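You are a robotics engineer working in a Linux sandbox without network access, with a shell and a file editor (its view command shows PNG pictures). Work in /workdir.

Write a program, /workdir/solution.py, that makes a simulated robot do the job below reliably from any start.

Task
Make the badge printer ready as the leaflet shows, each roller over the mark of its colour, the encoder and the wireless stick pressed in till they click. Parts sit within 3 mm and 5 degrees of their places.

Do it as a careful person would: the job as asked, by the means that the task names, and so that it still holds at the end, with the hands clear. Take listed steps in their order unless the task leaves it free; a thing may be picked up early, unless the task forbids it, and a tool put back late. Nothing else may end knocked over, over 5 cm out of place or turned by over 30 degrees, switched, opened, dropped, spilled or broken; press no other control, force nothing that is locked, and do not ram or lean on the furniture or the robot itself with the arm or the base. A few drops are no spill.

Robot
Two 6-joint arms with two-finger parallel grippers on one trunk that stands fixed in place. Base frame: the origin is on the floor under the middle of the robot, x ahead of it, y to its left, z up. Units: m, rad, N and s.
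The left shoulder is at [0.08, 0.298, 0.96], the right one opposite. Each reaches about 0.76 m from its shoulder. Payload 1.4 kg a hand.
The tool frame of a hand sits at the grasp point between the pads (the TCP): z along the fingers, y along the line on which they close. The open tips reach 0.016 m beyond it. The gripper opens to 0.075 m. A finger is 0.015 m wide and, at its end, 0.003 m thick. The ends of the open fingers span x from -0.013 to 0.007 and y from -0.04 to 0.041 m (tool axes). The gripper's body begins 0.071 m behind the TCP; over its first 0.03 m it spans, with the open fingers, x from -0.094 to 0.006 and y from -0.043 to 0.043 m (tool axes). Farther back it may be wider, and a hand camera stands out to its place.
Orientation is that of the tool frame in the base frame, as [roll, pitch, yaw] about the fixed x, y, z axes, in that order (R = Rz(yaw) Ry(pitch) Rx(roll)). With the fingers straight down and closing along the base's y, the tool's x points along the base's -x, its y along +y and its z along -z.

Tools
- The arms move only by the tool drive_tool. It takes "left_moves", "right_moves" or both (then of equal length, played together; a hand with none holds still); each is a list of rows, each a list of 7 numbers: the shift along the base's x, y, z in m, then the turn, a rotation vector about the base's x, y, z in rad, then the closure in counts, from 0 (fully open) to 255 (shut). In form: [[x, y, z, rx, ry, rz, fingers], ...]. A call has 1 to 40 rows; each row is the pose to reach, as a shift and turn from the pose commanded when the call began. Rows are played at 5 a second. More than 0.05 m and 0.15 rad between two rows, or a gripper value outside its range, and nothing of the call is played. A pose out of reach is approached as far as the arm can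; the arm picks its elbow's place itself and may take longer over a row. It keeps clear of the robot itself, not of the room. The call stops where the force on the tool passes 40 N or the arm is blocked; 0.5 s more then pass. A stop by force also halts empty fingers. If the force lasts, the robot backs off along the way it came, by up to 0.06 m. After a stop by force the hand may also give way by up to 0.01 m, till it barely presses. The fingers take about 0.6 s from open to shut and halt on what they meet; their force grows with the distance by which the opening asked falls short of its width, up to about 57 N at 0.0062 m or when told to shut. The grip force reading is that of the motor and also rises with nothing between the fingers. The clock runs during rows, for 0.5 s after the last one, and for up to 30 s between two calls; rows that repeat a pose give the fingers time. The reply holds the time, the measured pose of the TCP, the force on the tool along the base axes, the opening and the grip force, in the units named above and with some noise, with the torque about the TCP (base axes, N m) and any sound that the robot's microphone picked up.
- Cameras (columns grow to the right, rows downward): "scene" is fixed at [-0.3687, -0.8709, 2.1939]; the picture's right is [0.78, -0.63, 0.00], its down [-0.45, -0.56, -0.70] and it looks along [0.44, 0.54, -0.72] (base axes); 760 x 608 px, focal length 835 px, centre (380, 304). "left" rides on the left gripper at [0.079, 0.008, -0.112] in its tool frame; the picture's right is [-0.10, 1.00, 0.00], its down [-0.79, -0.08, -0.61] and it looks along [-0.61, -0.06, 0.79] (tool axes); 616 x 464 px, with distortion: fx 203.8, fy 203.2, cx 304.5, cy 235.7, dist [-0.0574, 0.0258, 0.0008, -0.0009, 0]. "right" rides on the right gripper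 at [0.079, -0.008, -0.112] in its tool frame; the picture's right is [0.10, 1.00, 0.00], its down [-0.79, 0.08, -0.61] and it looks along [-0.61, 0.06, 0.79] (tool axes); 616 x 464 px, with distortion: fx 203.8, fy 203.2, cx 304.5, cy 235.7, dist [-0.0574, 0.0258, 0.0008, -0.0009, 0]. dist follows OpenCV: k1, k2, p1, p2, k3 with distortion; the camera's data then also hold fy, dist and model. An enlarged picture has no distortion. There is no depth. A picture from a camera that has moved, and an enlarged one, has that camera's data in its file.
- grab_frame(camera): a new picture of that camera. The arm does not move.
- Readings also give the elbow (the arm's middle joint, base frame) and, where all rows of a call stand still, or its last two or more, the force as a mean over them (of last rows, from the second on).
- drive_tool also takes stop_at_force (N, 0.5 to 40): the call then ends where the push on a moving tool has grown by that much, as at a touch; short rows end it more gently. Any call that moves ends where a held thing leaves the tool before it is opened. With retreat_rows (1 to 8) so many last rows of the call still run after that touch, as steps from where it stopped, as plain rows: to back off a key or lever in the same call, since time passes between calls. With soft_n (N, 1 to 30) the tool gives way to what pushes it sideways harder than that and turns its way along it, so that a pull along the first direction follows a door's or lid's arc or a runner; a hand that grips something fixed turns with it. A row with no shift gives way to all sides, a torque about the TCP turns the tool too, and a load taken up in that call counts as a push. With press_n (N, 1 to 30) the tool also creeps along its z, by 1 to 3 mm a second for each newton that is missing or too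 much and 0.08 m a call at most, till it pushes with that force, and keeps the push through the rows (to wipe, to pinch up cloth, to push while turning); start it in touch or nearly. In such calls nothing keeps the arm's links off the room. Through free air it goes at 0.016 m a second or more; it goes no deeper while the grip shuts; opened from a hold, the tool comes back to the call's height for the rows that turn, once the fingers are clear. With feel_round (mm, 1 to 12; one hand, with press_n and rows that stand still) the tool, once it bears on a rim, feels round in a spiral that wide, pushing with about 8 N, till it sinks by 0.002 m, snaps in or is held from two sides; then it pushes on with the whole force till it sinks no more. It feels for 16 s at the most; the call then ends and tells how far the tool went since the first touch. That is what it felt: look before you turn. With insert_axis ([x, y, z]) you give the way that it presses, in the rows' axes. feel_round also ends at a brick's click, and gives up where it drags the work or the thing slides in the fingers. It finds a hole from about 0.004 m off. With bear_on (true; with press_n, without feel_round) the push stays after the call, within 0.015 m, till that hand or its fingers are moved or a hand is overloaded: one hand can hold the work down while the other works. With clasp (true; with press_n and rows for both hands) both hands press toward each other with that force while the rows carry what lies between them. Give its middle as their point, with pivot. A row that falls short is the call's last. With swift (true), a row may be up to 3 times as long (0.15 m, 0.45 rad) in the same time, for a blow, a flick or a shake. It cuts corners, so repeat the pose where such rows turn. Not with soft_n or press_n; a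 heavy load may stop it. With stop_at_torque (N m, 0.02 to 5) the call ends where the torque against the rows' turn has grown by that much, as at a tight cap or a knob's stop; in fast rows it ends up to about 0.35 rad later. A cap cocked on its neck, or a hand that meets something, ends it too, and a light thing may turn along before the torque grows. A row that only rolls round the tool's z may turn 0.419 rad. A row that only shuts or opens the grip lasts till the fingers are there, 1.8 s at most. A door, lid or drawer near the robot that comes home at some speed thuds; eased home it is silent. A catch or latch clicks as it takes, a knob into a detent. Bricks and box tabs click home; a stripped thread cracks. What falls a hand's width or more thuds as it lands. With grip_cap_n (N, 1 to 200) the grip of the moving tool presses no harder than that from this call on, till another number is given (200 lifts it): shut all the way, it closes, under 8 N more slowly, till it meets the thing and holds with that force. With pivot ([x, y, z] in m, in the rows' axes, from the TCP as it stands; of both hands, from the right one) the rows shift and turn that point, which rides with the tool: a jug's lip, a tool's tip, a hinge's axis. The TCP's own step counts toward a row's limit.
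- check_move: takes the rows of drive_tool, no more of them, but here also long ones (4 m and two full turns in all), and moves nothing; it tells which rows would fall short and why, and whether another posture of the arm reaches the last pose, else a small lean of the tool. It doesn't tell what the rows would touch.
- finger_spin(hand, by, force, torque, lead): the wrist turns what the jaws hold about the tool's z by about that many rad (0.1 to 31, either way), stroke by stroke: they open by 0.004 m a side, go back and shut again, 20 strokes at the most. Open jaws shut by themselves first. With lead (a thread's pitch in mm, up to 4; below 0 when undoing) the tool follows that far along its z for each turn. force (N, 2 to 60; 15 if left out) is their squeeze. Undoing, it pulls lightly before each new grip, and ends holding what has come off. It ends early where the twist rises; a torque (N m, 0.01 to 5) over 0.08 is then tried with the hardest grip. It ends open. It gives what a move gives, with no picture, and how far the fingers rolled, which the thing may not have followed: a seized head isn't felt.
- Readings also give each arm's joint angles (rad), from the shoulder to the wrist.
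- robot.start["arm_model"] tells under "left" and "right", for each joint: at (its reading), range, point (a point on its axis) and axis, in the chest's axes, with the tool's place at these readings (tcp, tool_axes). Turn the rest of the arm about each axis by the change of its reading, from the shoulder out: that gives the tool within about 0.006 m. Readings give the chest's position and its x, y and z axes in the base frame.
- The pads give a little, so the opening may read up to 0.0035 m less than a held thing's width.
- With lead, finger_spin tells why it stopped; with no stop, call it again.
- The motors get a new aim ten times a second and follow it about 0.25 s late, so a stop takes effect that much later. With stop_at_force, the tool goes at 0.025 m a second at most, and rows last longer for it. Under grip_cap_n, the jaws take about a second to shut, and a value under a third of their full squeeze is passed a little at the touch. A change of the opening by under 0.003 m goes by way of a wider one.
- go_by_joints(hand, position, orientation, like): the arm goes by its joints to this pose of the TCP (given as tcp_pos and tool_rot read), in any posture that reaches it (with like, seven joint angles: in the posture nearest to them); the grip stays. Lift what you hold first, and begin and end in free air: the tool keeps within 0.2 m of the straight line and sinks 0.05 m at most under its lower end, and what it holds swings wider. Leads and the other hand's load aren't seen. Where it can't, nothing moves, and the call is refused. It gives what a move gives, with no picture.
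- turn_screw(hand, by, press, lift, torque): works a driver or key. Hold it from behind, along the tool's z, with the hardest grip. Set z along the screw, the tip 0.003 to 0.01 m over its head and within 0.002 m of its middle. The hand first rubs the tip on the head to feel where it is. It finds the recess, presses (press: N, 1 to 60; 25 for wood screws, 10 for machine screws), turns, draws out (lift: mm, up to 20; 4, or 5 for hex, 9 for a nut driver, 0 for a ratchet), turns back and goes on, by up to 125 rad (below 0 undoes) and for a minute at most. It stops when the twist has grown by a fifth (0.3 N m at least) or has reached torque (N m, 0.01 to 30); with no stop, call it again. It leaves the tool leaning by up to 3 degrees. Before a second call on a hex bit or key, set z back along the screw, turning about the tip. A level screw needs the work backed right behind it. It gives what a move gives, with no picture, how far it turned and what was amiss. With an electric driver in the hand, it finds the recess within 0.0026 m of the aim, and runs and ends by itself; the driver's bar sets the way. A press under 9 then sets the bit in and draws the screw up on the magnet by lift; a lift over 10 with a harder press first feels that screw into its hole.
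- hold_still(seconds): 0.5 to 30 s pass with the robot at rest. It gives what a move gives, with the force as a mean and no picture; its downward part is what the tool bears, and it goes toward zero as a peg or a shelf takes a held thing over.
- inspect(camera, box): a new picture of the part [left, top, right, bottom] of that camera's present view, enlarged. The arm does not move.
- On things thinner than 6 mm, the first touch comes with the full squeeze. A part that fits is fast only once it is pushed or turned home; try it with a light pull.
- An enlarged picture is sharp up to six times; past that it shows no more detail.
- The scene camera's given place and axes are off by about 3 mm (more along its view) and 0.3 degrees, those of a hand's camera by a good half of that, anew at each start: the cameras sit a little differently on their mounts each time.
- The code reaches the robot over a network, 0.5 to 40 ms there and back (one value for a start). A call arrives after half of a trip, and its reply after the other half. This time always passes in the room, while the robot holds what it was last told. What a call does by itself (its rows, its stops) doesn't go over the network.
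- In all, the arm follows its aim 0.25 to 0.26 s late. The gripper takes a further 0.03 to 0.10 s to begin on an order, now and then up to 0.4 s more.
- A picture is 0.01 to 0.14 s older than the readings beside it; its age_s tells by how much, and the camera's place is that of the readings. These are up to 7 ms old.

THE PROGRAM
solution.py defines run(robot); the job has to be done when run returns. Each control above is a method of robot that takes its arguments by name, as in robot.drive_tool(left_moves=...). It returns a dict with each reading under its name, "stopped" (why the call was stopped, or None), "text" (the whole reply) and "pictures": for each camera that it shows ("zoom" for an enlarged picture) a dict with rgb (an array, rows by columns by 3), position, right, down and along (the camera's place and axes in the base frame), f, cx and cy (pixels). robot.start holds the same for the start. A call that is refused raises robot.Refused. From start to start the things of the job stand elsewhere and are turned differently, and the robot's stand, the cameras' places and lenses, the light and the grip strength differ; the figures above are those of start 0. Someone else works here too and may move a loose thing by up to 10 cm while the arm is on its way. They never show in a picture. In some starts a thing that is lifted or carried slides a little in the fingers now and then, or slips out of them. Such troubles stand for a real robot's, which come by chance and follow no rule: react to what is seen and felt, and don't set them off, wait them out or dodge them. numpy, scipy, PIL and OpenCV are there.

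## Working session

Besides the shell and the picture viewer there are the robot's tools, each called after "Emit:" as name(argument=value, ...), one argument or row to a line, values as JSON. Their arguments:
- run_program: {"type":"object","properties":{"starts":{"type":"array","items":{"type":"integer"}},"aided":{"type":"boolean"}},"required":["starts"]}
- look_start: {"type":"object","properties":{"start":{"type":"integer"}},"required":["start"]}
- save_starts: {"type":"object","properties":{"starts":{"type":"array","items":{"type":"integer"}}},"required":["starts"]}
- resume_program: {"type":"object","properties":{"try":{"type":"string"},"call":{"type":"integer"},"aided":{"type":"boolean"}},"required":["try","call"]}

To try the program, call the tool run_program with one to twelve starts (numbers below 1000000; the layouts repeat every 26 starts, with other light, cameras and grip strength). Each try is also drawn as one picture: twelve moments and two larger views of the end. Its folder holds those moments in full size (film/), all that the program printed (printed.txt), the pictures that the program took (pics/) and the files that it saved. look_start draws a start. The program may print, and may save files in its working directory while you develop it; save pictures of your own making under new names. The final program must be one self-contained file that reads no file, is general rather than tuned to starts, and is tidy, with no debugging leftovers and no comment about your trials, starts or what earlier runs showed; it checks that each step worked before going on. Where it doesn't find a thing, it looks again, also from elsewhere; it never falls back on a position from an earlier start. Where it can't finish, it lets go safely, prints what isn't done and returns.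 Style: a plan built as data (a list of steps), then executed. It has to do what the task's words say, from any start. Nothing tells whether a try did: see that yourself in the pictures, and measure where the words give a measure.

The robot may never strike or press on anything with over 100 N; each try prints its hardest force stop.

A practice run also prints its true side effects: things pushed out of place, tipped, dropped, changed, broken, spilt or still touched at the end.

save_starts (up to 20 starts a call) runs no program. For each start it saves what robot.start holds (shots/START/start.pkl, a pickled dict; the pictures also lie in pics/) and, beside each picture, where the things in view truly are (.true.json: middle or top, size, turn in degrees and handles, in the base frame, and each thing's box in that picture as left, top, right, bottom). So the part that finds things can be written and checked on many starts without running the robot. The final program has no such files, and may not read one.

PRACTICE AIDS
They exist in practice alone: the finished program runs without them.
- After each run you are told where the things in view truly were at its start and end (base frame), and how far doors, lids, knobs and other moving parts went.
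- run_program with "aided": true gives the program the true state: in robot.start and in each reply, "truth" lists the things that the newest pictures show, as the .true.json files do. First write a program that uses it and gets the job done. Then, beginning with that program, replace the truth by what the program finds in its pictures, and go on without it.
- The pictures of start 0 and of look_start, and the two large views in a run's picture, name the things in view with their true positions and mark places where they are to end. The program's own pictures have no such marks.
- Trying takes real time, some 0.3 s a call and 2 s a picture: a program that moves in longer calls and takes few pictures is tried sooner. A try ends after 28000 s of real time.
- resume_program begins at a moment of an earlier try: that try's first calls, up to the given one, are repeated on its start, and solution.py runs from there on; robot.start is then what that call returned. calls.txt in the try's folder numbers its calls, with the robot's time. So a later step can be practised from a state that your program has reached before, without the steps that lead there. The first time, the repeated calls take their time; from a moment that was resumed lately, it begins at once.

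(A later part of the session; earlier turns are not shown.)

```bash
cd /workdir/dev; ls; wc -l src/*.py; cat mk.sh; cat src/a_geom.py src/b_arm.py
```

```text
aided.py
bundle.py
col.py
devlog.py
ed.py
exp1.py
exp2.py
exp3.py
exp4.py
exp5.py
exp6.py
exp7.py
exp8.py
exp9.py
fake.py
fr.py
h_job_old.py
kin0.py
kin1.py
lay.py
layouts.json
leaflets.json
lib.py
m1.png
m2.png
mk.sh
models_p.py
models_q.py
mont.py
o1.txt
o2.txt
ov.png
ov.py
ov0.png
ov1.png
ov12.png
ov16.png
ov4.png
ov8.png
ov_012_start2.png
ov_015_start0.png
ov_015_start5.png
ov_015_start9.png
rv.py
sim.py
src
src_bak1
src_bak2
src_bak3
t1.py
t10.py
t11.py
t12.py
t13.py
t14.py
t15.py
t16.py
t17.py
t18.py
t19.py
t2.pkl
t2.py
t20.py
t21.py
t22.pkl
t22.py
t23.py
t24.py
t25.py
t26.py
t27.py
t28.py
t29.py
t3.pkl
t3.py
t30.py
t31.py
t32.py
t33.py
t34.py
t35.py
t36.py
t37.py
t38.py
t39.py
t4.py
t40.py
t41.py
t42.py
t43.py
t44.py
t45.py
t5.py
t6.py
t7.py
t8.py
t9.py
top.py
tri.py
  260 src/a_geom.py
  115 src/b_arm.py
  216 src/c_vision.py
  166 src/d_things.py
  337 src/e_motion.py
  213 src/f_plan.py
  239 src/g_find.py
  326 src/h_job.py
 1872 total
#!/bin/bash
# usage: mk.sh extra.py...
cd /workdir/dev
python - "$@" <<'P'
import sys,glob,json
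s=''.join(open(f).read() for f in sorted(glob.glob('src/*.py')))
for f in sys.argv[1:]:
    if f=='aided.py':
        L={int(k):{n:[*e['centre'][:2],e['yaw']] for n,e in v.items()} for k,v in json.load(open('layouts.json')).items()}
        L[4].update({'badge printer':[.58,.13,-90],'stick stand':L[4]['wireless stick']}); L[8]['badge printer']=[.53,.18,-90]
        s+='\nLAY='+repr(L)+'\n'
    s+='\n'+open(f).read()
open('../solution.py','w').write(s); compile(s,'s','exec')
P
from contextlib import suppress
from copy import copy
from functools import lru_cache
from itertools import product

import cv2
import numpy as np
from numpy.linalg import inv, norm

MM = 1e-3
DEG = np.pi / 180
UP = np.array([0.0, 0.0, 1.0])
TABLE = 0.74


# ---------------------------------------------------------------- rigid motions

def turn(vector):
    """Rotation matrix of a rotation vector."""
    return cv2.Rodrigues(np.asarray(vector, float))[0]


def unturn(rotation):
    """Rotation vector of a rotation matrix."""
    m = rotation[:3, :3]
    axis = 0.5 * np.array([m[2, 1] - m[1, 2], m[0, 2] - m[2, 0], m[1, 0] - m[0, 1]])
    sine, cosine = norm(axis), 0.5 * (np.trace(m) - 1)
    if cosine < -0.99:
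        return cv2.Rodrigues(np.ascontiguousarray(m))[0].ravel()
    return axis * (np.arctan2(sine, cosine) / sine if sine > 1e-12 else 1.0)


def frame(place=(0, 0, 0), rotation=None):
    pose = np.eye(4)
    pose[:3, 3] = place
    if rotation is not None:
        pose[:3, :3] = rotation
    return pose


def flat(x, y, z, yaw=0.0):
    """Pose of something that stands level."""
    return frame((x, y, z), turn((0, 0, yaw)))


def nudge(step):
    """Pose of a six-vector: a shift, then a rotation vector."""
    return frame(step[:3], turn(step[3:]))


def offset(a, b):
    """The six-vector that leads from pose a to pose b, in the axes of a."""
    d = inv(a) @ b
    return np.r_[d[:3, 3], unturn(d)]


def adjoint(pose):
    """Carries six-vectors from the axes of a pose to those of its parent."""
    r, (x, y, z) = pose[:3, :3], pose[:3, 3]
    a = np.zeros((6, 6))
    a[:3, :3] = a[3:, 3:] = r
    a[:3, 3:] = np.array([[0, -z, y], [z, 0, -x], [-y, x, 0]]) @ r
    return a


def carry(pose, points):
    return np.asarray(points) @ pose[:3, :3].T + pose[:3, 3]


def carry_each(poses, points):
    return points @ poses[..., :3, :3].swapaxes(-1, -2) + poses[..., None, :3, 3]


def shifted(pose, shift):
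    return frame(pose[:3, 3] + shift, pose[:3, :3])


def heading(pose):
    return np.arctan2(pose[1, 0], pose[0, 0])


def unit(v):
    return v / np.maximum(norm(v, axis=-1, keepdims=True), 1e-12)


def spread(mm, degrees):
    """Covariance of a six-vector from standard deviations."""
    return np.diag(np.r_[np.ones(3) * mm * MM, np.ones(3) * degrees * DEG] ** 2)


# ---------------------------------------------------------------- shapes

# Colours relative to the table top; None where the colour is not known.
PAINTS = {
    "table": (1.0, 1.0, 1.0), "deck": (0.34, 0.34, 0.37), "black": (0.2, 0.2, 0.21),
    "grey": (0.62, 0.64, 0.7), "slate": (0.38, 0.42, 0.48), "beige": (1.2, 1.18, 1.13),
    "white": (1.3, 1.3, 1.3), "teal": (0.24, 0.8, 0.85), "red": (1.08, 0.3, 0.27),
    "blue": (0.3, 0.68, 1.28), "yellow": (1.35, 1.12, 0.3), "gold": (1.0, 0.78, 0.25),
    "orange": (1.3, 0.65, 0.15), "wood": (0.98, 0.72, 0.48), "purple": (0.8, 0.27, 0.65),
    "cyan": (0.2, 0.85, 1.15), "pink": (1.0, 0.2, 0.55), "olive": (0.62, 0.7, 0.56),
    "steel": None,
}
PAINT_NAMES = list(PAINTS)
PAINT_RGB = np.array([c or (np.nan,) * 3 for c in PAINTS.values()])


class Solid:
    """A convex outline (mm) drawn out along one of the axes; it may taper to a second outline."""

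    def __init__(self, outline, axis, span, paint, fillet=0.0, smooth=False, taper=None):
        count = len(outline)
        across = [k for k in range(3) if k != axis]
        low, high = np.zeros((2, count, 3))
        low[:, across], high[:, across] = outline, outline if taper is None else taper
        low[:, axis], high[:, axis] = min(span), max(span)
        low, high = low * MM, high * MM
        walls = unit(np.cross(np.roll(low, -1, 0) - low, high - low))
        walls *= np.sign(np.sum(walls * (low - low.mean(0)), 1))[:, None]
        cap = np.tile(np.eye(3)[axis], (count, 1))
        self.corners = np.r_[low, high]
        self.normals = np.r_[walls, -cap[:1], cap[:1]]
        self.levels = np.sum(self.normals * np.r_[low, low[:1], high[:1]], 1)
        self.paint, self.fillet = PAINT_NAMES.index(paint), fillet * MM
        none = np.zeros((count, 1))
        self.edges = np.r_[np.c_[low, high, walls, np.roll(walls, 1, 0), none + smooth],
                           np.c_[low, np.roll(low, -1, 0), walls, -cap, none],
                           np.c_[high, np.roll(high, -1, 0), walls, cap, none]]

    def moved(self, pose):
        solid, r, e = copy(self), pose[:3, :3].T, self.edges
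        solid.corners, solid.normals = carry(pose, self.corners), self.normals @ r
        solid.levels = self.levels + solid.normals @ pose[:3, 3]
        solid.edges = np.c_[carry(pose, e[:, :3]), carry(pose, e[:, 3:6]), e[:, 6:9] @ r, e[:, 9:12] @ r, e[:, 12:]]
        return solid


def span(extent):
    return (-extent, extent) if np.isscalar(extent) else extent


def box(x, y, z, paint, **more):
    """A box; each extent is a half width or a pair of bounds."""
    (x0, x1), (y0, y1) = span(x), span(y)
    return Solid([(x0, y0), (x1, y0), (x1, y1), (x0, y1)], 2, span(z), paint, **more)


def rod(axis, centre, radius, extent, paint, sides=20):
    angles = (np.arange(sides) + 0.5) * 2 * np.pi / sides
    outline = np.c_[np.cos(angles), np.sin(angles)] * radius * 1.006 + centre
    return Solid(outline, axis, span(extent), paint, smooth=True)


def both(extent):
    return [extent, (-extent[1], -extent[0])]


def lip(inner, width, z, bevel, side, centre=0.0):
    """Outline of a wall that is bevelled on its inner side."""
    points = [(inner, z[0]), (inner + width, z[0]), (inner + width, z[1]),
              (inner + bevel[0], z[1]), (inner, z[1] - bevel[1])]
    return [(centre + side * u, v) for u, v in points]


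def rim(x, y, half_x, half_y, width, z, bevel, paint):
    """Four bevelled walls round an opening."""
    along_x = (x - half_x - width, x + half_x + width)
    along_y = (y - half_y - width, y + half_y + width)
    return ([Solid(lip(half_x, width, z, bevel, s, x), 1, along_y, paint) for s in (1, -1)]
            + [Solid(lip(half_y, width, z, bevel, s, y), 0, along_x, paint) for s in (1, -1)])


class Shape:
    """A rigid union of convex solids."""

    def __init__(self, solids):
        self.solids = solids
        self.normals = np.concatenate([s.normals for s in solids]).astype(np.float32)
        self.levels = np.concatenate([s.levels for s in solids]).astype(np.float32)
        sizes = [len(s.levels) for s in solids]
        self.first = np.cumsum([0] + sizes[:-1])
        self.owner = np.repeat(np.arange(len(solids)), sizes)
        self.paints = np.array([s.paint for s in solids])
        self.corners = np.concatenate([s.corners for s in solids])
        self.low, self.high = self.corners.min(0), self.corners.max(0)
        self.middle = (self.low + self.high) / 2
        self.radius = norm(self.high - self.low) / 2
        pieces = []
        for solid in solids:
            for edge in solid.edges:
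                a, b = edge[:3], edge[3:6]
                length = norm(b - a)
                if length < 0.4 * MM + 2 * solid.fillet:
                    continue
                trim = solid.fillet / length
                cuts = np.linspace(trim, 1 - trim, int(length / 0.02) + 2)[:, None]
                ends = a + cuts * (b - a)
                pieces += [np.r_[p, q, edge[6:], solid.fillet] for p, q in zip(ends, ends[1:])]
        self.edges = np.array(pieces)

    def cast(self, eye, rays):
        """Distance, face normal and paint where unit rays from the eye first meet the shape."""
        distance = np.full(len(rays), np.inf)
        normal, paint = np.zeros((len(rays), 3)), np.zeros(len(rays), int)
        towards = self.middle - eye
        near = np.flatnonzero(towards @ towards - (rays @ towards) ** 2 < self.radius ** 2)
        if len(near):
            slope = self.normals @ rays[near].T.astype(np.float32)
            slope[np.abs(slope) < 1e-9] = 1e-9
            reach = (self.levels - self.normals @ eye).astype(np.float32)[:, None] / slope
            entries = np.where(slope < 0, reach, -np.inf)
            enter = np.maximum.reduceat(entries, self.first)
            leave = np.minimum.reduceat(np.where(slope > 0, reach, np.inf), self.first)
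            enter[(enter > leave) | (enter < 0)] = np.inf
            solid, nearest = enter.argmin(0), enter.min(0)
            face = np.where(self.owner[:, None] == solid, entries, -np.inf).argmax(0)
            distance[near], normal[near], paint[near] = nearest, self.normals[face], self.paints[solid]
        return distance, normal, paint

    def gap(self, points):
        """Lower bound of the distance of points from the shape; negative inside."""
        heights = self.normals @ points.T.astype(np.float32) - self.levels[:, None]
        return np.maximum.reduceat(heights, self.first).min(0)

    def skin(self, point, reach):
        """Points on the surface round a point."""
        found = []
        for solid in self.solids:
            low, high = solid.corners.min(0), solid.corners.max(0)
            marks = [np.linspace(a, b, int((b - a) / 0.002) + 2) for a, b in zip(low, high)]
            points = np.stack(np.meshgrid(*marks), -1).reshape(-1, 3)
            found.append(points[norm(points - point, axis=1) < reach])
        points = np.concatenate(found)
        return points[np.abs(self.gap(points)) < 0.1 * MM].astype(np.float32)


def cast(scene, eye, rays):
    """Like Shape.cast for a list of (shape, pose); a ray that meets nothing shows the table."""
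    distance = np.full(len(rays), np.inf)
    normal, paint = np.tile(UP, (len(rays), 1)), np.zeros(len(rays), int)
    for shape, pose in scene:
        r = pose[:3, :3]
        d, n, p = shape.cast((eye - pose[:3, 3]) @ r, rays @ r)
        nearer = d < distance
        distance[nearer], normal[nearer], paint[nearer] = d[nearer], n[nearer] @ r.T, p[nearer]
    return distance, normal, paint


def room(points, radii, wanted, obstacles):
    """For each set of balls, the least share of its wanted room that a ball has (at most 1)."""
    share = np.minimum((points[..., 2] - TABLE - radii) / wanted, 1.0)
    radii, wanted = np.broadcast_to(radii, share.shape), np.broadcast_to(wanted, share.shape)
    low, high = points.reshape(-1, 3).min(0), points.reshape(-1, 3).max(0)
    for shape, pose in obstacles:
        middle = carry(pose, shape.middle)
        if norm(middle - np.clip(middle, low, high)) < shape.radius + 0.08:
            local = carry(inv(pose), points)
            near = np.all(np.abs(local - shape.middle) < (shape.high - shape.low) / 2 + (radii + wanted)[..., None], -1)
            if near.any():
                share[near] = np.minimum(share[near], (shape.gap(local[near]) - radii[near]) / wanted[near])
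    return share.min(-1)


# ---------------------------------------------------------------- the arms

SIDES = {"left": 1, "right": -1}
SHOULDER = np.array([0.06, 0.3, 0.96])
SHOULDER_OFFSET, UPPER_ARM, FOREARM, WRIST = 0.02, 0.264, 0.2523, 0.074
TOOL_OFFSET = np.array([0.044, 0.0, 0.1664])
# Joint angles are counted from the arm that stands straight up, about these axes.
JOINT_AXES = (2, 1, 1, 1, 0, 2)
JOINT_LOW = np.array([-2.58, -1.536, 0.0, -1.295, -1.536, -2.059])
JOINT_HIGH = np.array([2.58, 2.059, 2.814, 1.776, 1.536, 2.059])
FULL_GAP = 0.075
PAD = np.array([0.5, 0.0, 10.5]) * MM


def spin(axis, angles):
    """Poses turned by some angles about one of the axes."""
    i, j = (axis + 1) % 3, (axis + 2) % 3
    poses = np.tile(np.eye(4), np.shape(angles) + (1, 1))
    poses[..., i, i] = poses[..., j, j] = np.cos(angles)
    poses[..., j, i], poses[..., i, j] = np.sin(angles), -np.sin(angles)
    return poses


def links(side, joints):
    """The frames behind each of the six joints, and that of the tool."""
    steps = (SHOULDER * (1, side, 1), (SHOULDER_OFFSET, 0, 0), (0, 0, UPPER_ARM),
             (0, 0, FOREARM), (0, 0, WRIST), (0, 0, 0))
    pose, frames = np.eye(4), []
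    for k, (step, axis) in enumerate(zip(steps, JOINT_AXES)):
        pose = pose @ frame(step) @ spin(axis, joints[..., k])
        frames.append(pose)
    return frames + [pose @ frame(TOOL_OFFSET)]


def twists(frames):
    """The six-vectors by which the joints move the hand, in the axes of the room."""
    return np.array([adjoint(pose)[:, 3 + axis] for pose, axis in zip(frames, JOINT_AXES)]).T


def postures(side, poses):
    """Joint angles for tool poses; out of reach, the elbow is straight."""
    r, place = poses[..., :3, :3], poses[..., :3, 3]
    wrist = place - r @ TOOL_OFFSET - SHOULDER * (1, side, 1)
    swing = np.arctan2(wrist[..., 1], wrist[..., 0])
    outward = np.stack([np.cos(swing), np.sin(swing), 0 * swing], -1)
    across = np.cross(UP, outward)
    lean = np.sum(r[..., 2] * across, -1)
    link = unit(r[..., 2] - lean[..., None] * across)
    hub = wrist - WRIST * link
    out, height = np.sum(hub * outward, -1) - SHOULDER_OFFSET, hub[..., 2]
    cosine = (out ** 2 + height ** 2 - UPPER_ARM ** 2 - FOREARM ** 2) / (2 * UPPER_ARM * FOREARM)
    bend = np.arccos(np.clip(cosine, -1, 1))
    lift = np.arctan2(out, height) - np.arctan2(FOREARM * np.sin(bend), UPPER_ARM + FOREARM * np.cos(bend))
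    pitch = np.arctan2(np.sum(link * outward, -1), link[..., 2]) % (2 * np.pi)
    x0 = np.cross(across, link)
    roll = np.arctan2(np.sum(r[..., 0] * np.cross(r[..., 2], x0), -1), np.sum(r[..., 0] * x0, -1))
    return np.stack([swing, lift, bend, pitch - lift - bend, -np.arcsin(np.clip(lean, -1, 1)), roll], -1)


def strain(joints):
    """The cost of postures near a joint's end or at full stretch; infinite where too near."""
    room = np.minimum(joints - JOINT_LOW, JOINT_HIGH - joints) / DEG
    least, easy = np.array([5, 5, 18, 5, 5, 5]), np.array([15, 15, 48, 15, 15, 15])
    cost = np.clip((easy - room) / (easy - least), 0, None) ** 2 @ (1, 1, 4, 1, 1, 1)
    return np.where(np.all(room > least, -1), cost, np.inf)


def hand_rotation(yaw, tilt, roll=0.0):
    """The tool's axes, with the fingers leaning toward yaw by tilt; unless it is rolled, the camera looks that way."""
    return turn((0, 0, yaw)) @ turn((0, -tilt, 0)) @ np.diag([-1.0, 1.0, -1.0]) @ turn((0, 0, roll))


def from_angles(angles):
    roll, pitch, yaw = angles
    return turn((0, 0, yaw)) @ turn((0, pitch, 0)) @ turn((roll, 0, 0))


def to_angles(r):
    return [float(np.arctan2(r[2, 1], r[2, 2])), float(-np.arcsin(np.clip(r[2, 0], -1, 1))),
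            float(np.arctan2(r[1, 0], r[0, 0]))]


# Cuts through a shut finger, from the root to the tip: z, the bounds in x, the bounds in y (mm).
FINGER = np.array([(-62, -94, 6, 4, 25), (-51, -56, 5.6, 4, 25.2), (-10.5, -29.4, 6.5, 0.9, 7.3), (16, -5.1, 6, 0, 2.9)])
HAND_BODY = Shape([box((-96, 8), 62, (-88, -50), "black"), rod(2, (-44, 0), 30, (-200, -88), "black", 8)])


@lru_cache(maxsize=None)
def fingers(gap_mm):
    """The outer parts of both fingers at an opening."""
    def cut(row, side):
        _, x0, x1, y0, y1 = row
        return [(x, side * (y + gap_mm / 2)) for x, y in ((x0, y0), (x1, y0), (x1, y1), (x0, y1))]
    shape = Shape([Solid(cut(a, side), 2, (a[0], b[0]), "black", taper=cut(b, side))
                   for a, b in zip(FINGER[1:], FINGER[2:]) for side in (1, -1)])
    heights = shape.edges[:, [2, 5]]
    shape.edges = shape.edges[(np.ptp(heights, axis=1) > 0.1 * MM) | (heights[:, 0] > 0.015)]
    return shape


@lru_cache(maxsize=None)
def hand_balls(gap_mm):
    """Balls that outline the hand: place in the tool's axes, radius, and the room each should have."""
    balls = []
    for z in (16, 12, 8, 3, -3, -10.5, -19, -28, -39, -51, -57):
        x0, x1, *faces = (np.interp(z, FINGER[:, 0], FINGER[:, k]) for k in range(1, 5))
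        for x in np.linspace(x0, x1, 3 + (z < 5) + (z < -15)):
            balls += [(x, side * (y + gap_mm / 2), z, 0, 2.5 + 0.05 * (16 - z)) for y in faces for side in (1, -1)]
    half = max(43, 25 + gap_mm / 2)
    balls += [(x, y, z, 0, 8) for x in np.linspace(-96, 8, 5) for y in np.linspace(-half, half, 5) for z in (-62, -88)]
    balls += [(x, 0, -121, 7, 8) for x in (10, 35, 60)] + [(86, y, -121, 16, 9) for y in (-9, 9)]
    balls += [(-44, 0, -105, 32, 10), (-44, 0, -135, 32, 10), (-44, 0, -166, 42, 12)]
    return np.array(balls) * MM
```

```bash
cd /workdir/dev; cat src/d_things.py src/e_motion.py
```

```text
# ---------------------------------------------------------------- the things of the job
# All measures in mm. The printer's x points away from its front, its y to the catcher's end.
# A part has the printer's axes when it is in place; its origin is the middle of its bottom.

DECK = 62
HOPPER_Y, CATCHER_Y, ROLLER_Y, SOCKET_X = -131, 130, 26, -48


def tray(half_x, half_y, height, wall, floor, paint):
    return ([box(half_x, half_y, (0, floor), paint)]
            + [box(x, half_y, (0, height), paint) for x in both((half_x - wall, half_x))]
            + [box(half_x, y, (0, height), paint) for y in both((half_y - wall, half_y))])


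def bearings(half_y, notch_y, foot, floor, top, paint):
    """Two walls, each with two bevelled notches for the rollers' axles."""
    a, b, bevel = notch_y - 3.5, notch_y + 3.5, top - 4.1
    middle = [(-a, foot), (a, foot), (a, bevel), (a - 2.9, top), (2.9 - a, top), (-a, bevel)]
    end = np.array([(b, foot), (half_y, foot), (half_y, top), (b + 2.9, top), (b, bevel)])
    return [solid for x in both((30.5, 37.1)) for solid in
            [Solid(outline, 0, x, paint) for outline in (middle, end, end * (-1, 1))]
            + [box(x, y, (foot, floor), paint) for y in both((a, b))]]


def printer_solids():
    solids = [box(66, 188, (5.6, 56.7), "beige", fillet=6), box(62, 184, (56.7, DECK), "deck", fillet=1.5)]
    solids += [box(26, y, (DECK, DECK + 0.2), paint) for y, paint in zip(both((20, 32)), ("red", "blue"))]
    solids += rim(0, 0, 43.7, 73.6, 2.7, (DECK, DECK + 6.1), (1.5, 3), "black")
    solids += rim(0, 0, 15.3, 9.3, 2.1, (DECK, DECK + 7), (1.2, 2), "grey")
    solids += rim(0, HOPPER_Y, 30.5, 47, 3.2, (DECK, DECK + 9), (2, 4), "grey")
    solids += rim(0, CATCHER_Y, 30.5, 48.5, 3.1, (DECK, DECK + 7), (2, 4), "teal")
    solids += rim(SOCKET_X, CATCHER_Y, 2.6, 6.4, 3, (DECK, DECK + 9), (1, 1), "steel")
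    solids += bearings(46, ROLLER_Y, DECK, DECK + 10, DECK + 23, "grey")
    lips = (DECK, DECK + 38)
    for side, y in zip((1, -1), both((56, 68.7))):
        solids += [box(29.4, y, (DECK, DECK + 27), "grey"), Solid(lip(65.4, 3.3, lips, (2.2, 5), side), 0, span(32.7), "grey")]
        solids += [Solid(lip(29.4, 3.3, lips, (2.2, 5), s), 1, y, "grey") for s in (1, -1)]
    solids += [box((-66.2, -66), (-60, 140), (16.8, 46.3), "black"), box((-66.35, -66), (-24, 29), (22.5, 41), "olive")]
    return solids + [box((-66.2, -66), (-93.9 - 9 * k, -90.1 - 9 * k), (19.7, 43.7), "black") for k in range(8)]


def roller_solids(radius, paint):
    return [rod(0, (0, 0), radius, 28, paint), rod(0, (0, 0), 3, 38, "steel", 8)]


def cassette_solids():
    ribbon = [((-9.5, 9.5), "cyan")] + [(y, "yellow") for y in both((9.5, 28.5))] + [(y, "pink") for y in both((28.5, 36))]
    return (tray(29, 65, 28, 2.5, 1.5, "black") + [box(25.2, y, (1.5, 2), paint) for y, paint in ribbon]
            + [rod(0, (y, 15), 12, 26.5, "purple") for y in (48, -48)])


def hopper_solids():
    return ([box(30, 46.4, (0, 3), "slate")] + [box(30, y, (0, 52), "slate") for y in both((44.4, 46.4))]
            + [box(x, y, (0, 52), "slate") for x in both((28, 30)) for y in both((15.3, 46.4))])


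def holds(axis, width, xs, ys, zs, cost=0.0, slews=(), banks=()):
    """Places where the pads may meet a part, closing along its x (0) or y (1); the first cost least.

    At need the pads may be off its faces by some degrees, about the upright (slew) or the level (bank)."""
    skews = list(product(*([0] + [side * angle for angle in angles for side in (1, -1)] for angles in (slews, banks))))[1:]
    return [(np.array([x, y, z]) * MM, axis, width * MM, cost + 0.15 * ((xs.index(x) + 1) // 2 + (ys.index(y) + 1) // 2 + zs.index(z)), skews)
            for x in xs for y in ys for z in zs]


def face(half_x, half_y, z, *paints, y=0):
    """A level rectangle by which a thing can be spotted."""
    return np.array([0, y, z]) * MM, np.array([half_x, half_y]) * MM, paints


class Thing:
    """Something in the room, the parts that it holds and, once it has been seen, its pose and that sighting's merit."""

    def __init__(self, name, solids, faces, load=()):
        self.name, self.shape, self.faces = name, Shape(solids), faces
        self.block = Shape([box(*zip(self.shape.low / MM, self.shape.high / MM), "table")])
        self.outline = self.block.edges[:, :3]
        self.load = {part: frame(np.array(place) * MM) for part, place in load}
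        self.pose, self.merit = None, 0.0

    def loaded(self):
        """The shape and the faces of the thing together with what it holds."""
        places = {part: place if part.pose is None else inv(self.pose) @ part.pose for part, place in self.load.items()}
        solids = [solid.moved(place) for part, place in places.items() for solid in part.shape.solids]
        faces = [(carry(place, centre), *rest) for part, place in places.items() for centre, *rest in part.faces]
        return Shape(self.shape.solids + solids) if solids else self.shape, self.faces + faces

    def correct(self, step):
        if self.pose is not None:
            self.pose = self.pose @ nudge(step)


class Part(Thing):
    """A thing to be fitted to another, and its weight (N).

    It meets its guides at some height over its seat, which catch it from some distance,
    it may be let go at some heights, it may take some force to click, and it may be stood on end."""

    def __init__(self, name, solids, top, weight, base, place, guide, catch, grips, drops=(0, 3), click=0, stances=(0,)):
        super().__init__(name, solids, [top])
        self.weight, self.base, self.place = weight, base, frame(np.array(place) * MM)
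        self.guide, self.catch, self.drops = guide * MM, catch * MM, np.array(drops) * MM
        self.holds, self.click, self.stances, self.misses = grips, click, spin(0, np.radians(stances)), 0

    def seat(self):
        return self.base.pose @ self.place


def make_parts(printer):
    knob = dict(slews=(10, 20, 30, 40), banks=(10,))
    hopper = Part("hopper", hopper_solids(), face(30, 46.4, 52, "slate"), 0.8, printer, (0, HOPPER_Y, DECK), 9, 2.2,
                  holds(0, 60, (0,), (31, -31), (38,), cost=0.3)
                  + holds(1, 2, (0, 15, -15), (45.4, -45.4), (40,), cost=0.5)
                  + holds(1, 31.1, (27, -27), (30.85, -30.85), (40,), cost=1.5, slews=(10, 20)))
    return [
        Part("feed roller", roller_solids(11, "red"), face(28, 11, 0, "red"),
             0.3, printer, (0, ROLLER_Y, DECK + 13), 13, 2.4, holds(1, 22, (0, 8, -8), (0,), (2, 3.5))),
        Part("cleaning roller", roller_solids(8, "blue"), face(28, 8, 0, "blue"),
             0.2, printer, (0, -ROLLER_Y, DECK + 13), 13, 2.4, holds(1, 16, (0, 8, -8), (0,), (1.5, 3))),
        Part("encoder", [box(15, 9, (0, 20), "yellow")], face(15, 9, 20, "yellow"), 0.1, printer, (0, 0, DECK), 7, 1.3,
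             holds(1, 18, (0,), (0,), (17, 19), **knob) + holds(0, 30, (0,), (0,), (17, 19), **knob), click=10),
        Part("ribbon cassette", cassette_solids(), face(29, 65, 28, "purple", "yellow", "cyan"),
             0.8, printer, (0, 0, DECK + 27), 11, 2.2,
             holds(0, 58, (0,), (0, 20, -20, 38, -38), (17,))
             + holds(1, 29, (0, 12, -12), (50.5, -50.5), (17,), cost=1.0)),
        Part("hood", [box(43, 73, (0, 62), "teal"), box(7, 28, (59, 80), "black", fillet=3)], face(43, 73, 62, "teal"),
             1.6, printer, (0, 0, DECK), 38, 2.2,
             holds(1, 56, (0,), (0,), (72,)) + holds(0, 14, (0,), (0, 12, -12, 20, -20), (72,), **knob)),
        hopper,
        Part("card stack", [box(27, 43, (0, 20), "white")], face(27, 43, 20, "white"), 1.2, hopper, (0, 0, 3), 49, 1.1,
             holds(0, 54, (0,), (0, 8, -8, 18, -18, 30, -30), (15.5, 18), slews=(9, 18), banks=(10,)),
             drops=(24, 30, 36, 42), stances=(0, 90, -90)),
        Part("card weight", [box(26, 41, (0, 8), "gold"), box(5, 14, (6, 20), "gold", fillet=1.5)], face(26, 41, 8, "gold"),
             2.9, hopper, (0, 0, 23), 29, 1.8,
             holds(1, 28, (0,), (0,), (17.5,), **knob) + holds(0, 10, (0,), (0,), (17.5,), **knob), drops=(0, 6, 12)),
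        Part("hopper lid", [box(27.5, 43.9, (0, 6), "teal"), box(30, 46.4, (6, 8.5), "teal"),
                            box(5, 18, (6.5, 23), "black", fillet=2)], face(30, 46.4, 8.5, "teal"),
             0.5, hopper, (0, 0, 46), 6, 1.1, holds(1, 36, (0,), (0,), (18,), **knob) + holds(0, 10, (0,), (0,), (18,), **knob)),
        Part("catcher", tray(30, 48, 28, 2.6, 2.5, "beige"), face(30, 48, 28, "beige"),
             0.4, printer, (0, CATCHER_Y, DECK), 7, 2.2,
             holds(0, 60, (0,), (0, 18, -18, 34, -34), (19,))
             + holds(1, 2.6, (0, 15, -15), (46.7, -46.7), (19, 25), cost=0.5, slews=(10, 20), banks=(10,))
             + holds(0, 2.6, (28.7, -28.7), (0, 18, -18, 32, -32), (19,), cost=0.5)),
        Part("wireless stick", [box(4.5, 9, (9, 38), "orange", fillet=1), box(2.25, 6, (0, 9), "steel")],
             face(4.5, 9, 38, "orange"), 0.1, printer, (SOCKET_X, CATCHER_Y, DECK), 9, 1.3,
             holds(1, 18, (0,), (0,), (28, 33)) + holds(0, 9, (0,), (0,), (28, 33)), click=17),
    ]


def make_holders(parts):
    return [
        Thing("roller rest", [box(42, 46, (0, 4), "wood")] + bearings(44, 24, 4, 14, 24, "wood"), [face(42, 46, 4, "wood")],
              [(parts["feed roller"], (0, -24, 17)), (parts["cleaning roller"], (0, 24, 17))]),
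        Thing("stick stand", [box(16.5, 14.3, (0, 10), "wood")] + rim(0, 0, 2.6, 6.4, 5.1, (10, 18.5), (2, 2), "wood"),
              [face(16.5, 14.3, 10, "wood")], [(parts["wireless stick"], (0, 0, 10))]),
    ]


def make_printer():
    return Thing("printer", printer_solids(), [face(26, 6, DECK, "red", y=ROLLER_Y), face(26, 6, DECK, "blue", y=-ROLLER_Y)])


def make_leaflet():
    return Thing("leaflet", [Solid([(-96, 0), (-92, 0), (60, 263), (56, 265)], 1, span(210), "white")], [])


# ---------------------------------------------------------------- what is known, and how well

JITTER = spread(0.15, 0.08)


class Belief:
    """The doubts about the arms' errors and about the things' poses, as one covariance."""

    def __init__(self):
        self.covariance, self.slots = np.zeros((0, 0)), {}

    def renew(self, member, covariance):
        """Gives a member a doubt of its own, unrelated to the others."""
        if member not in self.slots:
            size = len(self.covariance)
            self.slots[member] = np.arange(size, size + len(covariance))
            self.covariance = np.pad(self.covariance, (0, len(covariance)))
        self.fade(member, 0.0, covariance)

    def fade(self, member, keep, covariance):
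        """Keeps a share of a member's last unknowns, and adds new doubt to them."""
        slots = self.slots[member][-len(covariance):]
        self.covariance[slots] *= np.reshape(keep, (-1, 1))
        self.covariance[:, slots] *= keep
        self.covariance[np.ix_(slots, slots)] += covariance

    def tie(self, thing, carrier):
        """Adds to a thing's doubt that of the thing which carries it."""
        mixing = np.eye(len(self.covariance))
        mixing[np.ix_(self.slots[thing], self.slots[carrier])] = adjoint(inv(thing.pose) @ carrier.pose)
        self.covariance = mixing @ self.covariance @ mixing.T

    def effects(self, arm, pose, thing=None):
        """How the unknowns move a pose, or the thing at it, in its own axes, as an arm's camera sees it."""
        rows = np.zeros((6, len(self.covariance)))
        rows[:, self.slots[arm]] = -adjoint(inv(pose)) @ arm.effects()
        if thing:
            rows[:, self.slots[thing]] = np.eye(6)
        return rows

    def doubt(self, arm, pose, thing=None):
        rows = self.effects(arm, pose, thing)
        return rows @ self.covariance @ rows.T + JITTER

    def learn(self, arm, thing, fit):
        """Takes in a fit that began from the present pose and doubt of a thing."""
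        doubt = self.doubt(arm, thing.pose, thing)
        gain = self.covariance @ self.effects(arm, thing.pose, thing).T @ inv(doubt)
        self.covariance -= gain @ (doubt - inv(inv(doubt) + fit.information)) @ gain.T
        self.covariance = (self.covariance + self.covariance.T) / 2
        seen, noise = inv(arm.tool) @ fit.pose, JITTER @ inv(doubt) @ offset(thing.pose, fit.pose)
        for rest in (0, noise):
            step = gain @ (offset(thing.pose, arm.tool @ seen) - rest)
            for member, slots in self.slots.items():
                member.correct(step[slots])


# ---------------------------------------------------------------- moving an arm

# Each joint sticks until its aim leads by some angle, and its link has some play against its motor.
STICKING = np.array([0.48, 1.55, 0.95, 0.75, 0.85, 0.9]) * DEG
PLAY = np.array([0.13, 0.06, 0.06, 0.07, 0.12, 0.08]) * DEG
SCATTER = np.array([0.1, 0.2, 0.22, 0.16, 0.14, 0.16]) * DEG
LEAST_STEP = 0.1 * DEG
STIFFNESS = np.array([80.0, 80, 80, 11, 11, 11])
FOLDED = np.array([50, 0, 100, 68, 0, 0]) * DEG
LEAST_BEND, LEANS = 16 * DEG, np.arange(0, 30, 0.25) * DEG
LEFT_OVER = spread(0.9, 0.22)
GRIP_FORCE = 30
LIFT = 0.035


def directions(steps):
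    """The way that each joint goes in each step; a run too short to be made counts as standing still."""
    runs = np.cumsum(np.diff(steps >= 0, axis=0, prepend=True), axis=0)
    totals = np.array([np.bincount(run, step)[run] for run, step in zip(runs.T, steps.T)]).T
    return np.sign(totals) * (np.abs(totals) > LEAST_STEP)


class Trouble(Exception):
    """Something did not come off, but may be tried again."""


class Lost(Trouble):
    """A part is neither in the hand nor where it should be."""


class Stuck(Exception):
    """There is no way to go on."""


class Arm:
    """An arm with its camera. Joint angles are those of the links, short of their constant errors."""

    def __init__(self, robot, name, belief):
        self.robot, self.name, self.side, self.belief = robot, name, SIDES[name], belief
        self.shoulder = frame(SHOULDER * (1, self.side, 1))
        self.aim = self.reading(robot.start)
        self.motors = postures(self.side, self.aim)
        self.lens, self.grey = robot.start["pictures"][name], None
        self.mount = inv(self.aim) @ camera_pose(self.lens)
        self.sticking, self.sag = STICKING.copy(), np.zeros(6)
        self.gap = self.opening = self.grip = FULL_GAP
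        self.held = self.hold = self.first_hold = self.hold_doubt = self.lack = None
        self.heard, self.angles, self.adrift = "", robot.start[name + "_joint angles"], False
        # Six errors each: the shoulder's pose, the joints' zeros, what is left at the tool, the links' play.
        self.errors = np.zeros(24)
        belief.renew(self, np.diag(np.r_[np.diag(spread(4, 0.5)), np.full(6, 2 * DEG) ** 2, np.diag(LEFT_OVER), PLAY ** 2]))
        self.correct(0)

    def call(self, control, **arguments):
        try:
            return getattr(self.robot, control)(**arguments)
        except self.robot.Refused as refusal:
            raise Trouble(f"{control} was refused: {refusal}") from refusal

    def reading(self, reply):
        return frame(reply[self.name + "_tcp_pos"], from_angles(reply[self.name + "_tool_rot"]))

    def correct(self, step):
        self.errors += step
        self.root = self.shoulder @ nudge(self.errors[:6]) @ inv(self.shoulder)
        self.joints = self.motors + self.errors[18:]
        self.tool = self.frames(self.joints)[-1]
        if self.held:
            self.held.pose = self.tool @ self.hold

    def frames(self, joints):
        frames = [self.root @ pose for pose in links(self.side, joints + self.errors[6:12])]
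        return frames[:6] + [frames[6] @ nudge(self.errors[12:18])]

    def joints_for(self, tools):
        return postures(self.side, inv(self.root) @ tools @ inv(nudge(self.errors[12:18]))) - self.errors[6:12]

    def effects(self):
        frames = self.frames(self.joints)
        return np.c_[adjoint(self.shoulder), twists(frames), adjoint(frames[-1]), twists(frames)]

    def take_in(self, reply, brisk=False):
        """Follows the readings. The further the arm has gone, the less is known about its small errors."""
        motors = postures(self.side, self.reading(reply))
        keep = np.repeat([np.exp(-norm(motors - self.motors) / (60 * DEG)), 0.0 if brisk else 0.65], 6)
        self.errors[12:] *= keep
        self.belief.fade(self, keep, np.diag((1 - keep ** 2) * np.r_[np.diag(LEFT_OVER), PLAY ** 2]))
        self.motors, self.gap = motors, max(reply[self.name + "_finger_gap"], 0.0)
        self.heard, self.angles = self.heard + reply["text"], reply[self.name + "_joint angles"]
        self.correct(0)

    # -- seeing

    def body(self):
        return [(fingers(round(self.gap / MM)), self.tool), (HAND_BODY, self.tool)]

    def picture(self, box):
        picture = self.call("inspect", camera=self.name, box=[int(v) for v in box])["pictures"]["zoom"]
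        return View(picture, self.tool @ self.mount, self.grey)

    def picture_of(self, points, margin=12):
        """An enlarged picture that holds some points."""
        local = carry(inv(self.tool @ self.mount), points)
        slopes = local[:, :2] / np.maximum(local[:, 2:], 0.03)
        pixels = slopes * self.lens["f"] + (self.lens["cx"], self.lens["cy"])
        size = np.array(self.lens["rgb"].shape[1::-1])
        low, high = np.clip([pixels.min(0) - margin, pixels.max(0) + margin], 0.1 * size, 0.9 * size)
        half = max(np.max((high - low) / size), 0.18) * size / 2
        middle = np.clip((low + high) / 2, half, size - half)
        return self.picture([*(middle - half), *(middle + half)])

    def find_fingers(self):
        """Finds out how the camera sits on the hand."""
        shape = fingers(round(self.gap / MM))
        view = self.picture_of(carry(self.tool, shape.corners[shape.corners[:, 2] > -0.02]), 25)
        fit = align([view], shape, self.tool, 2 * spread(1.7, 0.05), [(HAND_BODY, self.tool)])
        if fit.quality > 0.25:
            self.mount = inv(fit.pose) @ self.tool @ self.mount

    # -- keeping clear

    def room(self, joints, gap, obstacles, load=None, least=0.0):
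        """For some postures, the share of their wanted room that the hand, its load and the forearm have."""
        frames, balls = self.frames(joints), hand_balls(round(gap / MM))
        if load is not None:
            balls = np.r_[balls, np.c_[load, np.zeros((len(load), 2))]]
        forearm = np.array([(0, 0, FOREARM * share, 0.036, 0.015) for share in (0.4, 0.6, 0.8, 1)])
        points = np.concatenate([carry_each(frames[6], balls[:, :3]), carry_each(frames[2], forearm[:, :3])], -2)
        balls = np.r_[balls, forearm]
        return room(points, balls[:, 3], np.maximum(balls[:, 4], least), obstacles)

    def reach(self, tool):
        """The posture for a pose of the tool, which leans outward if that is needed to keep the elbow bent."""
        place, joints = tool[:3, 3], self.joints_for(tool)
        if joints[2] < LEAST_BEND:
            axis = unit(np.cross(self.shoulder[:3, 3] - place, tool[:3, :3] @ TOOL_OFFSET))
            leaning = self.joints_for(np.array([frame(place, turn(lean * axis) @ tool[:3, :3]) for lean in LEANS]))
            joints = leaning[np.argmax(np.minimum(leaning[:, 2], LEAST_BEND))]
        return np.clip(joints, JOINT_LOW + 2.5 * DEG, JOINT_HIGH - 2.5 * DEG)

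    def line(self, start, end):
        """Postures along a straight line of the tool."""
        way = np.r_[end[:3, 3] - start[:3, 3], unturn(end[:3, :3] @ start[:3, :3].T)]
        shares = np.linspace(0, 1, int(norm(way[:3]) / 0.005) + 2)
        return np.array([self.reach(frame(start[:3, 3] + s * way[:3], turn(s * way[3:]) @ start[:3, :3])) for s in shares])

    def travel(self, goal, obstacles):
        """Goes up, across and down to a pose of the tool, no higher than it takes to keep clear."""
        if self.adrift:
            self.find_aim()
        load = carry(self.hold, self.held.outline) if self.held else None
        gap = max(self.gap, self.opening)
        points = np.r_[hand_balls(round(gap / MM))[:, :3], np.zeros((0, 3)) if load is None else load]
        routes = []
        for level, fold in [(z, 0) for z in np.arange(0.77, 0.94, 0.02)] + [(z, f) for f in (0.3, 0.6, 1) for z in (0.86, 0.92)]:
            up, down = (self.line(pose, shifted(pose, UP * max(level - carry(pose, points)[:, 2].min(), 0)))
                        for pose in (self.tool, goal))
            stops = np.array([up[-1], up[-1], down[-1], down[-1]])
            stops[1:3, 1:5] += fold * (FOLDED[1:5] - stops[1:3, 1:5])
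            across = np.concatenate([np.linspace(a, b, int(norm(b - a) / 0.04) + 2) for a, b in zip(stops, stops[1:])])
            routes.append((self.room(across, gap, obstacles, load, 0.025).min(), np.r_[up, across, down[::-1]]))
            if routes[-1][0] >= 1:
                break
        share, route = max(routes, key=lambda option: option[0])
        if share < 0.1:
            raise Trouble("there is no free way")
        self.follow(route, 0.028)
        self.adapt()

    def fold(self, obstacles):
        folded = FOLDED * (self.side, 1, 1, 1, 1, 1)
        if norm(self.joints - folded) > 0.1:
            self.travel(self.frames(folded)[-1], obstacles)

    # -- driving

    def go_to(self, pose):
        """Goes through free air to a pose as the readings give it."""
        self.call("go_by_joints", hand=self.name, position=pose[:3, 3].tolist(), orientation=to_angles(pose),
                  like=list(self.angles))
        self.aim, self.adrift = pose, False
        self.take_in(self.call("hold_still", seconds=0.8), brisk=True)

    def find_aim(self):
        """A stop leaves the motors' aim unknown; this sets it anew, a little higher up."""
        self.follow(self.line(self.tool, shifted(self.tool, UP * LIFT)), 0.008)
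        with suppress(Trouble):
            self.go_to(self.aim)

    def drive(self, aims, brisk=False, **options):
        """Plays aims for the motors, in as many rows and calls as that takes."""
        poses = [self.aim]
        for pose in links(self.side, np.array(aims))[-1]:
            start, way = poses[-1], offset(poses[-1], pose)
            count = int(max(norm(way[:3]) / 0.045, norm(way[3:]) / 0.12)) + 1
            poses += [start @ nudge(way * k / count) for k in range(1, count)] + [pose]
        closure = int(round(255 * (1 - self.opening / FULL_GAP)))
        poses = poses[1:]
        while poses:
            rows = np.array([[*(pose[:3, 3] - self.aim[:3, 3]), *unturn(pose[:3, :3] @ self.aim[:3, :3].T)] for pose in poses[:40]])
            rows = rows[np.maximum.accumulate(norm(rows[:, 3:], axis=1)) < 2.0]
            reply = self.call("drive_tool", **{self.name + "_moves": [row + [closure] for row in rows.tolist()]}, **options)
            self.aim, poses = poses[len(rows) - 1], poses[len(rows):]
            if reply["stopped"]:
                self.aim, self.adrift, poses, brisk = self.reading(reply), True, [], True
            self.take_in(reply, brisk)
        if self.held and (self.gap < 0.5 * self.grip or "left the tool" in reply["text"]):
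            raise Lost("it slipped out of the fingers")
        if reply["stopped"]:
            raise Trouble(reply["stopped"])

    def bearing(self, joints, force):
        """The lead of the aim with which the hand's load, or else its pads, can push with some force."""
        frames = self.frames(joints)
        point = carry(frames[-1] @ self.hold, self.held.shape.middle) if self.held else carry(frames[-1], PAD)
        return twists(frames).T @ np.r_[force, np.cross(point, force)] / STIFFNESS

    def follow(self, route, pace, push=None, urge=0.0):
        """Goes along postures at some metres a row, leading each joint by its friction, and relaxes there.

        Tells by how much each joint fell short."""
        places = links(self.side, route)[-1][:, :3, 3]
        lengths = np.maximum(norm(np.diff(places, axis=0), axis=1), 0.25 * norm(np.diff(route, axis=0), axis=1))
        marks = np.r_[0, np.cumsum(lengths + 1e-9)]
        count = int(marks[-1] / pace + 2 + 2 * (marks[-1] > 2 * pace))
        speeds = np.minimum(np.minimum(np.arange(1, count + 1) / 2, np.arange(count, 0, -1) ** 1.5 / 6), 1)
        path = np.array([np.interp(np.cumsum(speeds) / speeds.sum() * marks[-1], marks, joint) for joint in route.T]).T
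        ways = directions(np.diff(path, axis=0, prepend=[self.joints]))
        motors, aims = self.motors, []
        for joints, way in zip(path, ways):
            motors = np.where(way, joints - self.errors[18:], motors)
            reach = norm((links(self.side, joints)[-1] - self.shoulder)[:2, 3])
            rest = motors + self.sag - (0, 0.6 * DEG * reach, 0, 0, 0, 0)
            if self.held:
                rest = rest + self.bearing(joints, UP * self.held.weight)
            aims.append(rest + way * (self.sticking * (1, 0.3 + 1.72 * reach, 1, 1, 1, 1) + urge))
        aims += aims[-1:] * 2
        if push is not None:
            aims += [aims[-1] + share * self.bearing(path[-1], push) for share in (0.3, 0.6, 0.85, 1, 1, 1, 0.5)]
        self.drive(aims + [rest], pace > 0.015)
        short = np.clip((motors - self.motors) * ways[-1], -0.6 * DEG, 0.6 * DEG)
        self.lack = (short + urge * np.abs(ways[-1]), ways[-1], pace < 0.015)
        return short

    def adapt(self):
        """Learns friction and sag from the last move, which met nothing."""
        needed, way, slow = self.lack
        self.sag = np.clip(self.sag + 0.2 * needed * way, -0.6 * DEG, 0.6 * DEG)
        self.sticking = np.clip(self.sticking + 0.15 * needed * slow, 0.6 * STICKING, 1.6 * STICKING)

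    def glide(self, goal):
        self.follow(self.line(self.tool, goal), 0.008)
        self.adapt()

    def motions(self, focus):
        """How each joint moves a frame on the tool, in that frame's axes."""
        return adjoint(inv(self.tool @ focus)) @ twists(self.frames(self.joints))

    def settle(self, goal, focus, measure, tries=4):
        """Brings a frame on the tool near a pose, by some measure of the miss, moving as few joints as will do."""
        urge = np.zeros(6)
        for _ in range(tries):
            miss, effects = measure @ offset(self.tool @ focus, goal), measure @ self.motions(focus)
            options = []
            for chosen in product((0, 1), repeat=6):
                used = effects * chosen
                step = np.linalg.solve(used.T @ used + np.eye(6) / (4 * DEG) ** 2, used.T @ miss)
                if np.all(np.abs(step[np.flatnonzero(chosen)]) > LEAST_STEP):
                    options.append((np.sum((miss - used @ step) ** 2) + np.sum((used * SCATTER) ** 2), step))
            step = min(options, key=lambda option: option[0])[1]
            if norm(miss) < 1 or not step.any():
                break
            urge += 0.35 * self.follow(np.array([self.joints, self.joints + step]), 0.005, urge=urge)
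            self.adapt()

    def set_fingers(self, opening):
        self.opening = opening
        self.drive([postures(self.side, self.aim)] * (3 if opening else 7), grip_cap_n=GRIP_FORCE)
```

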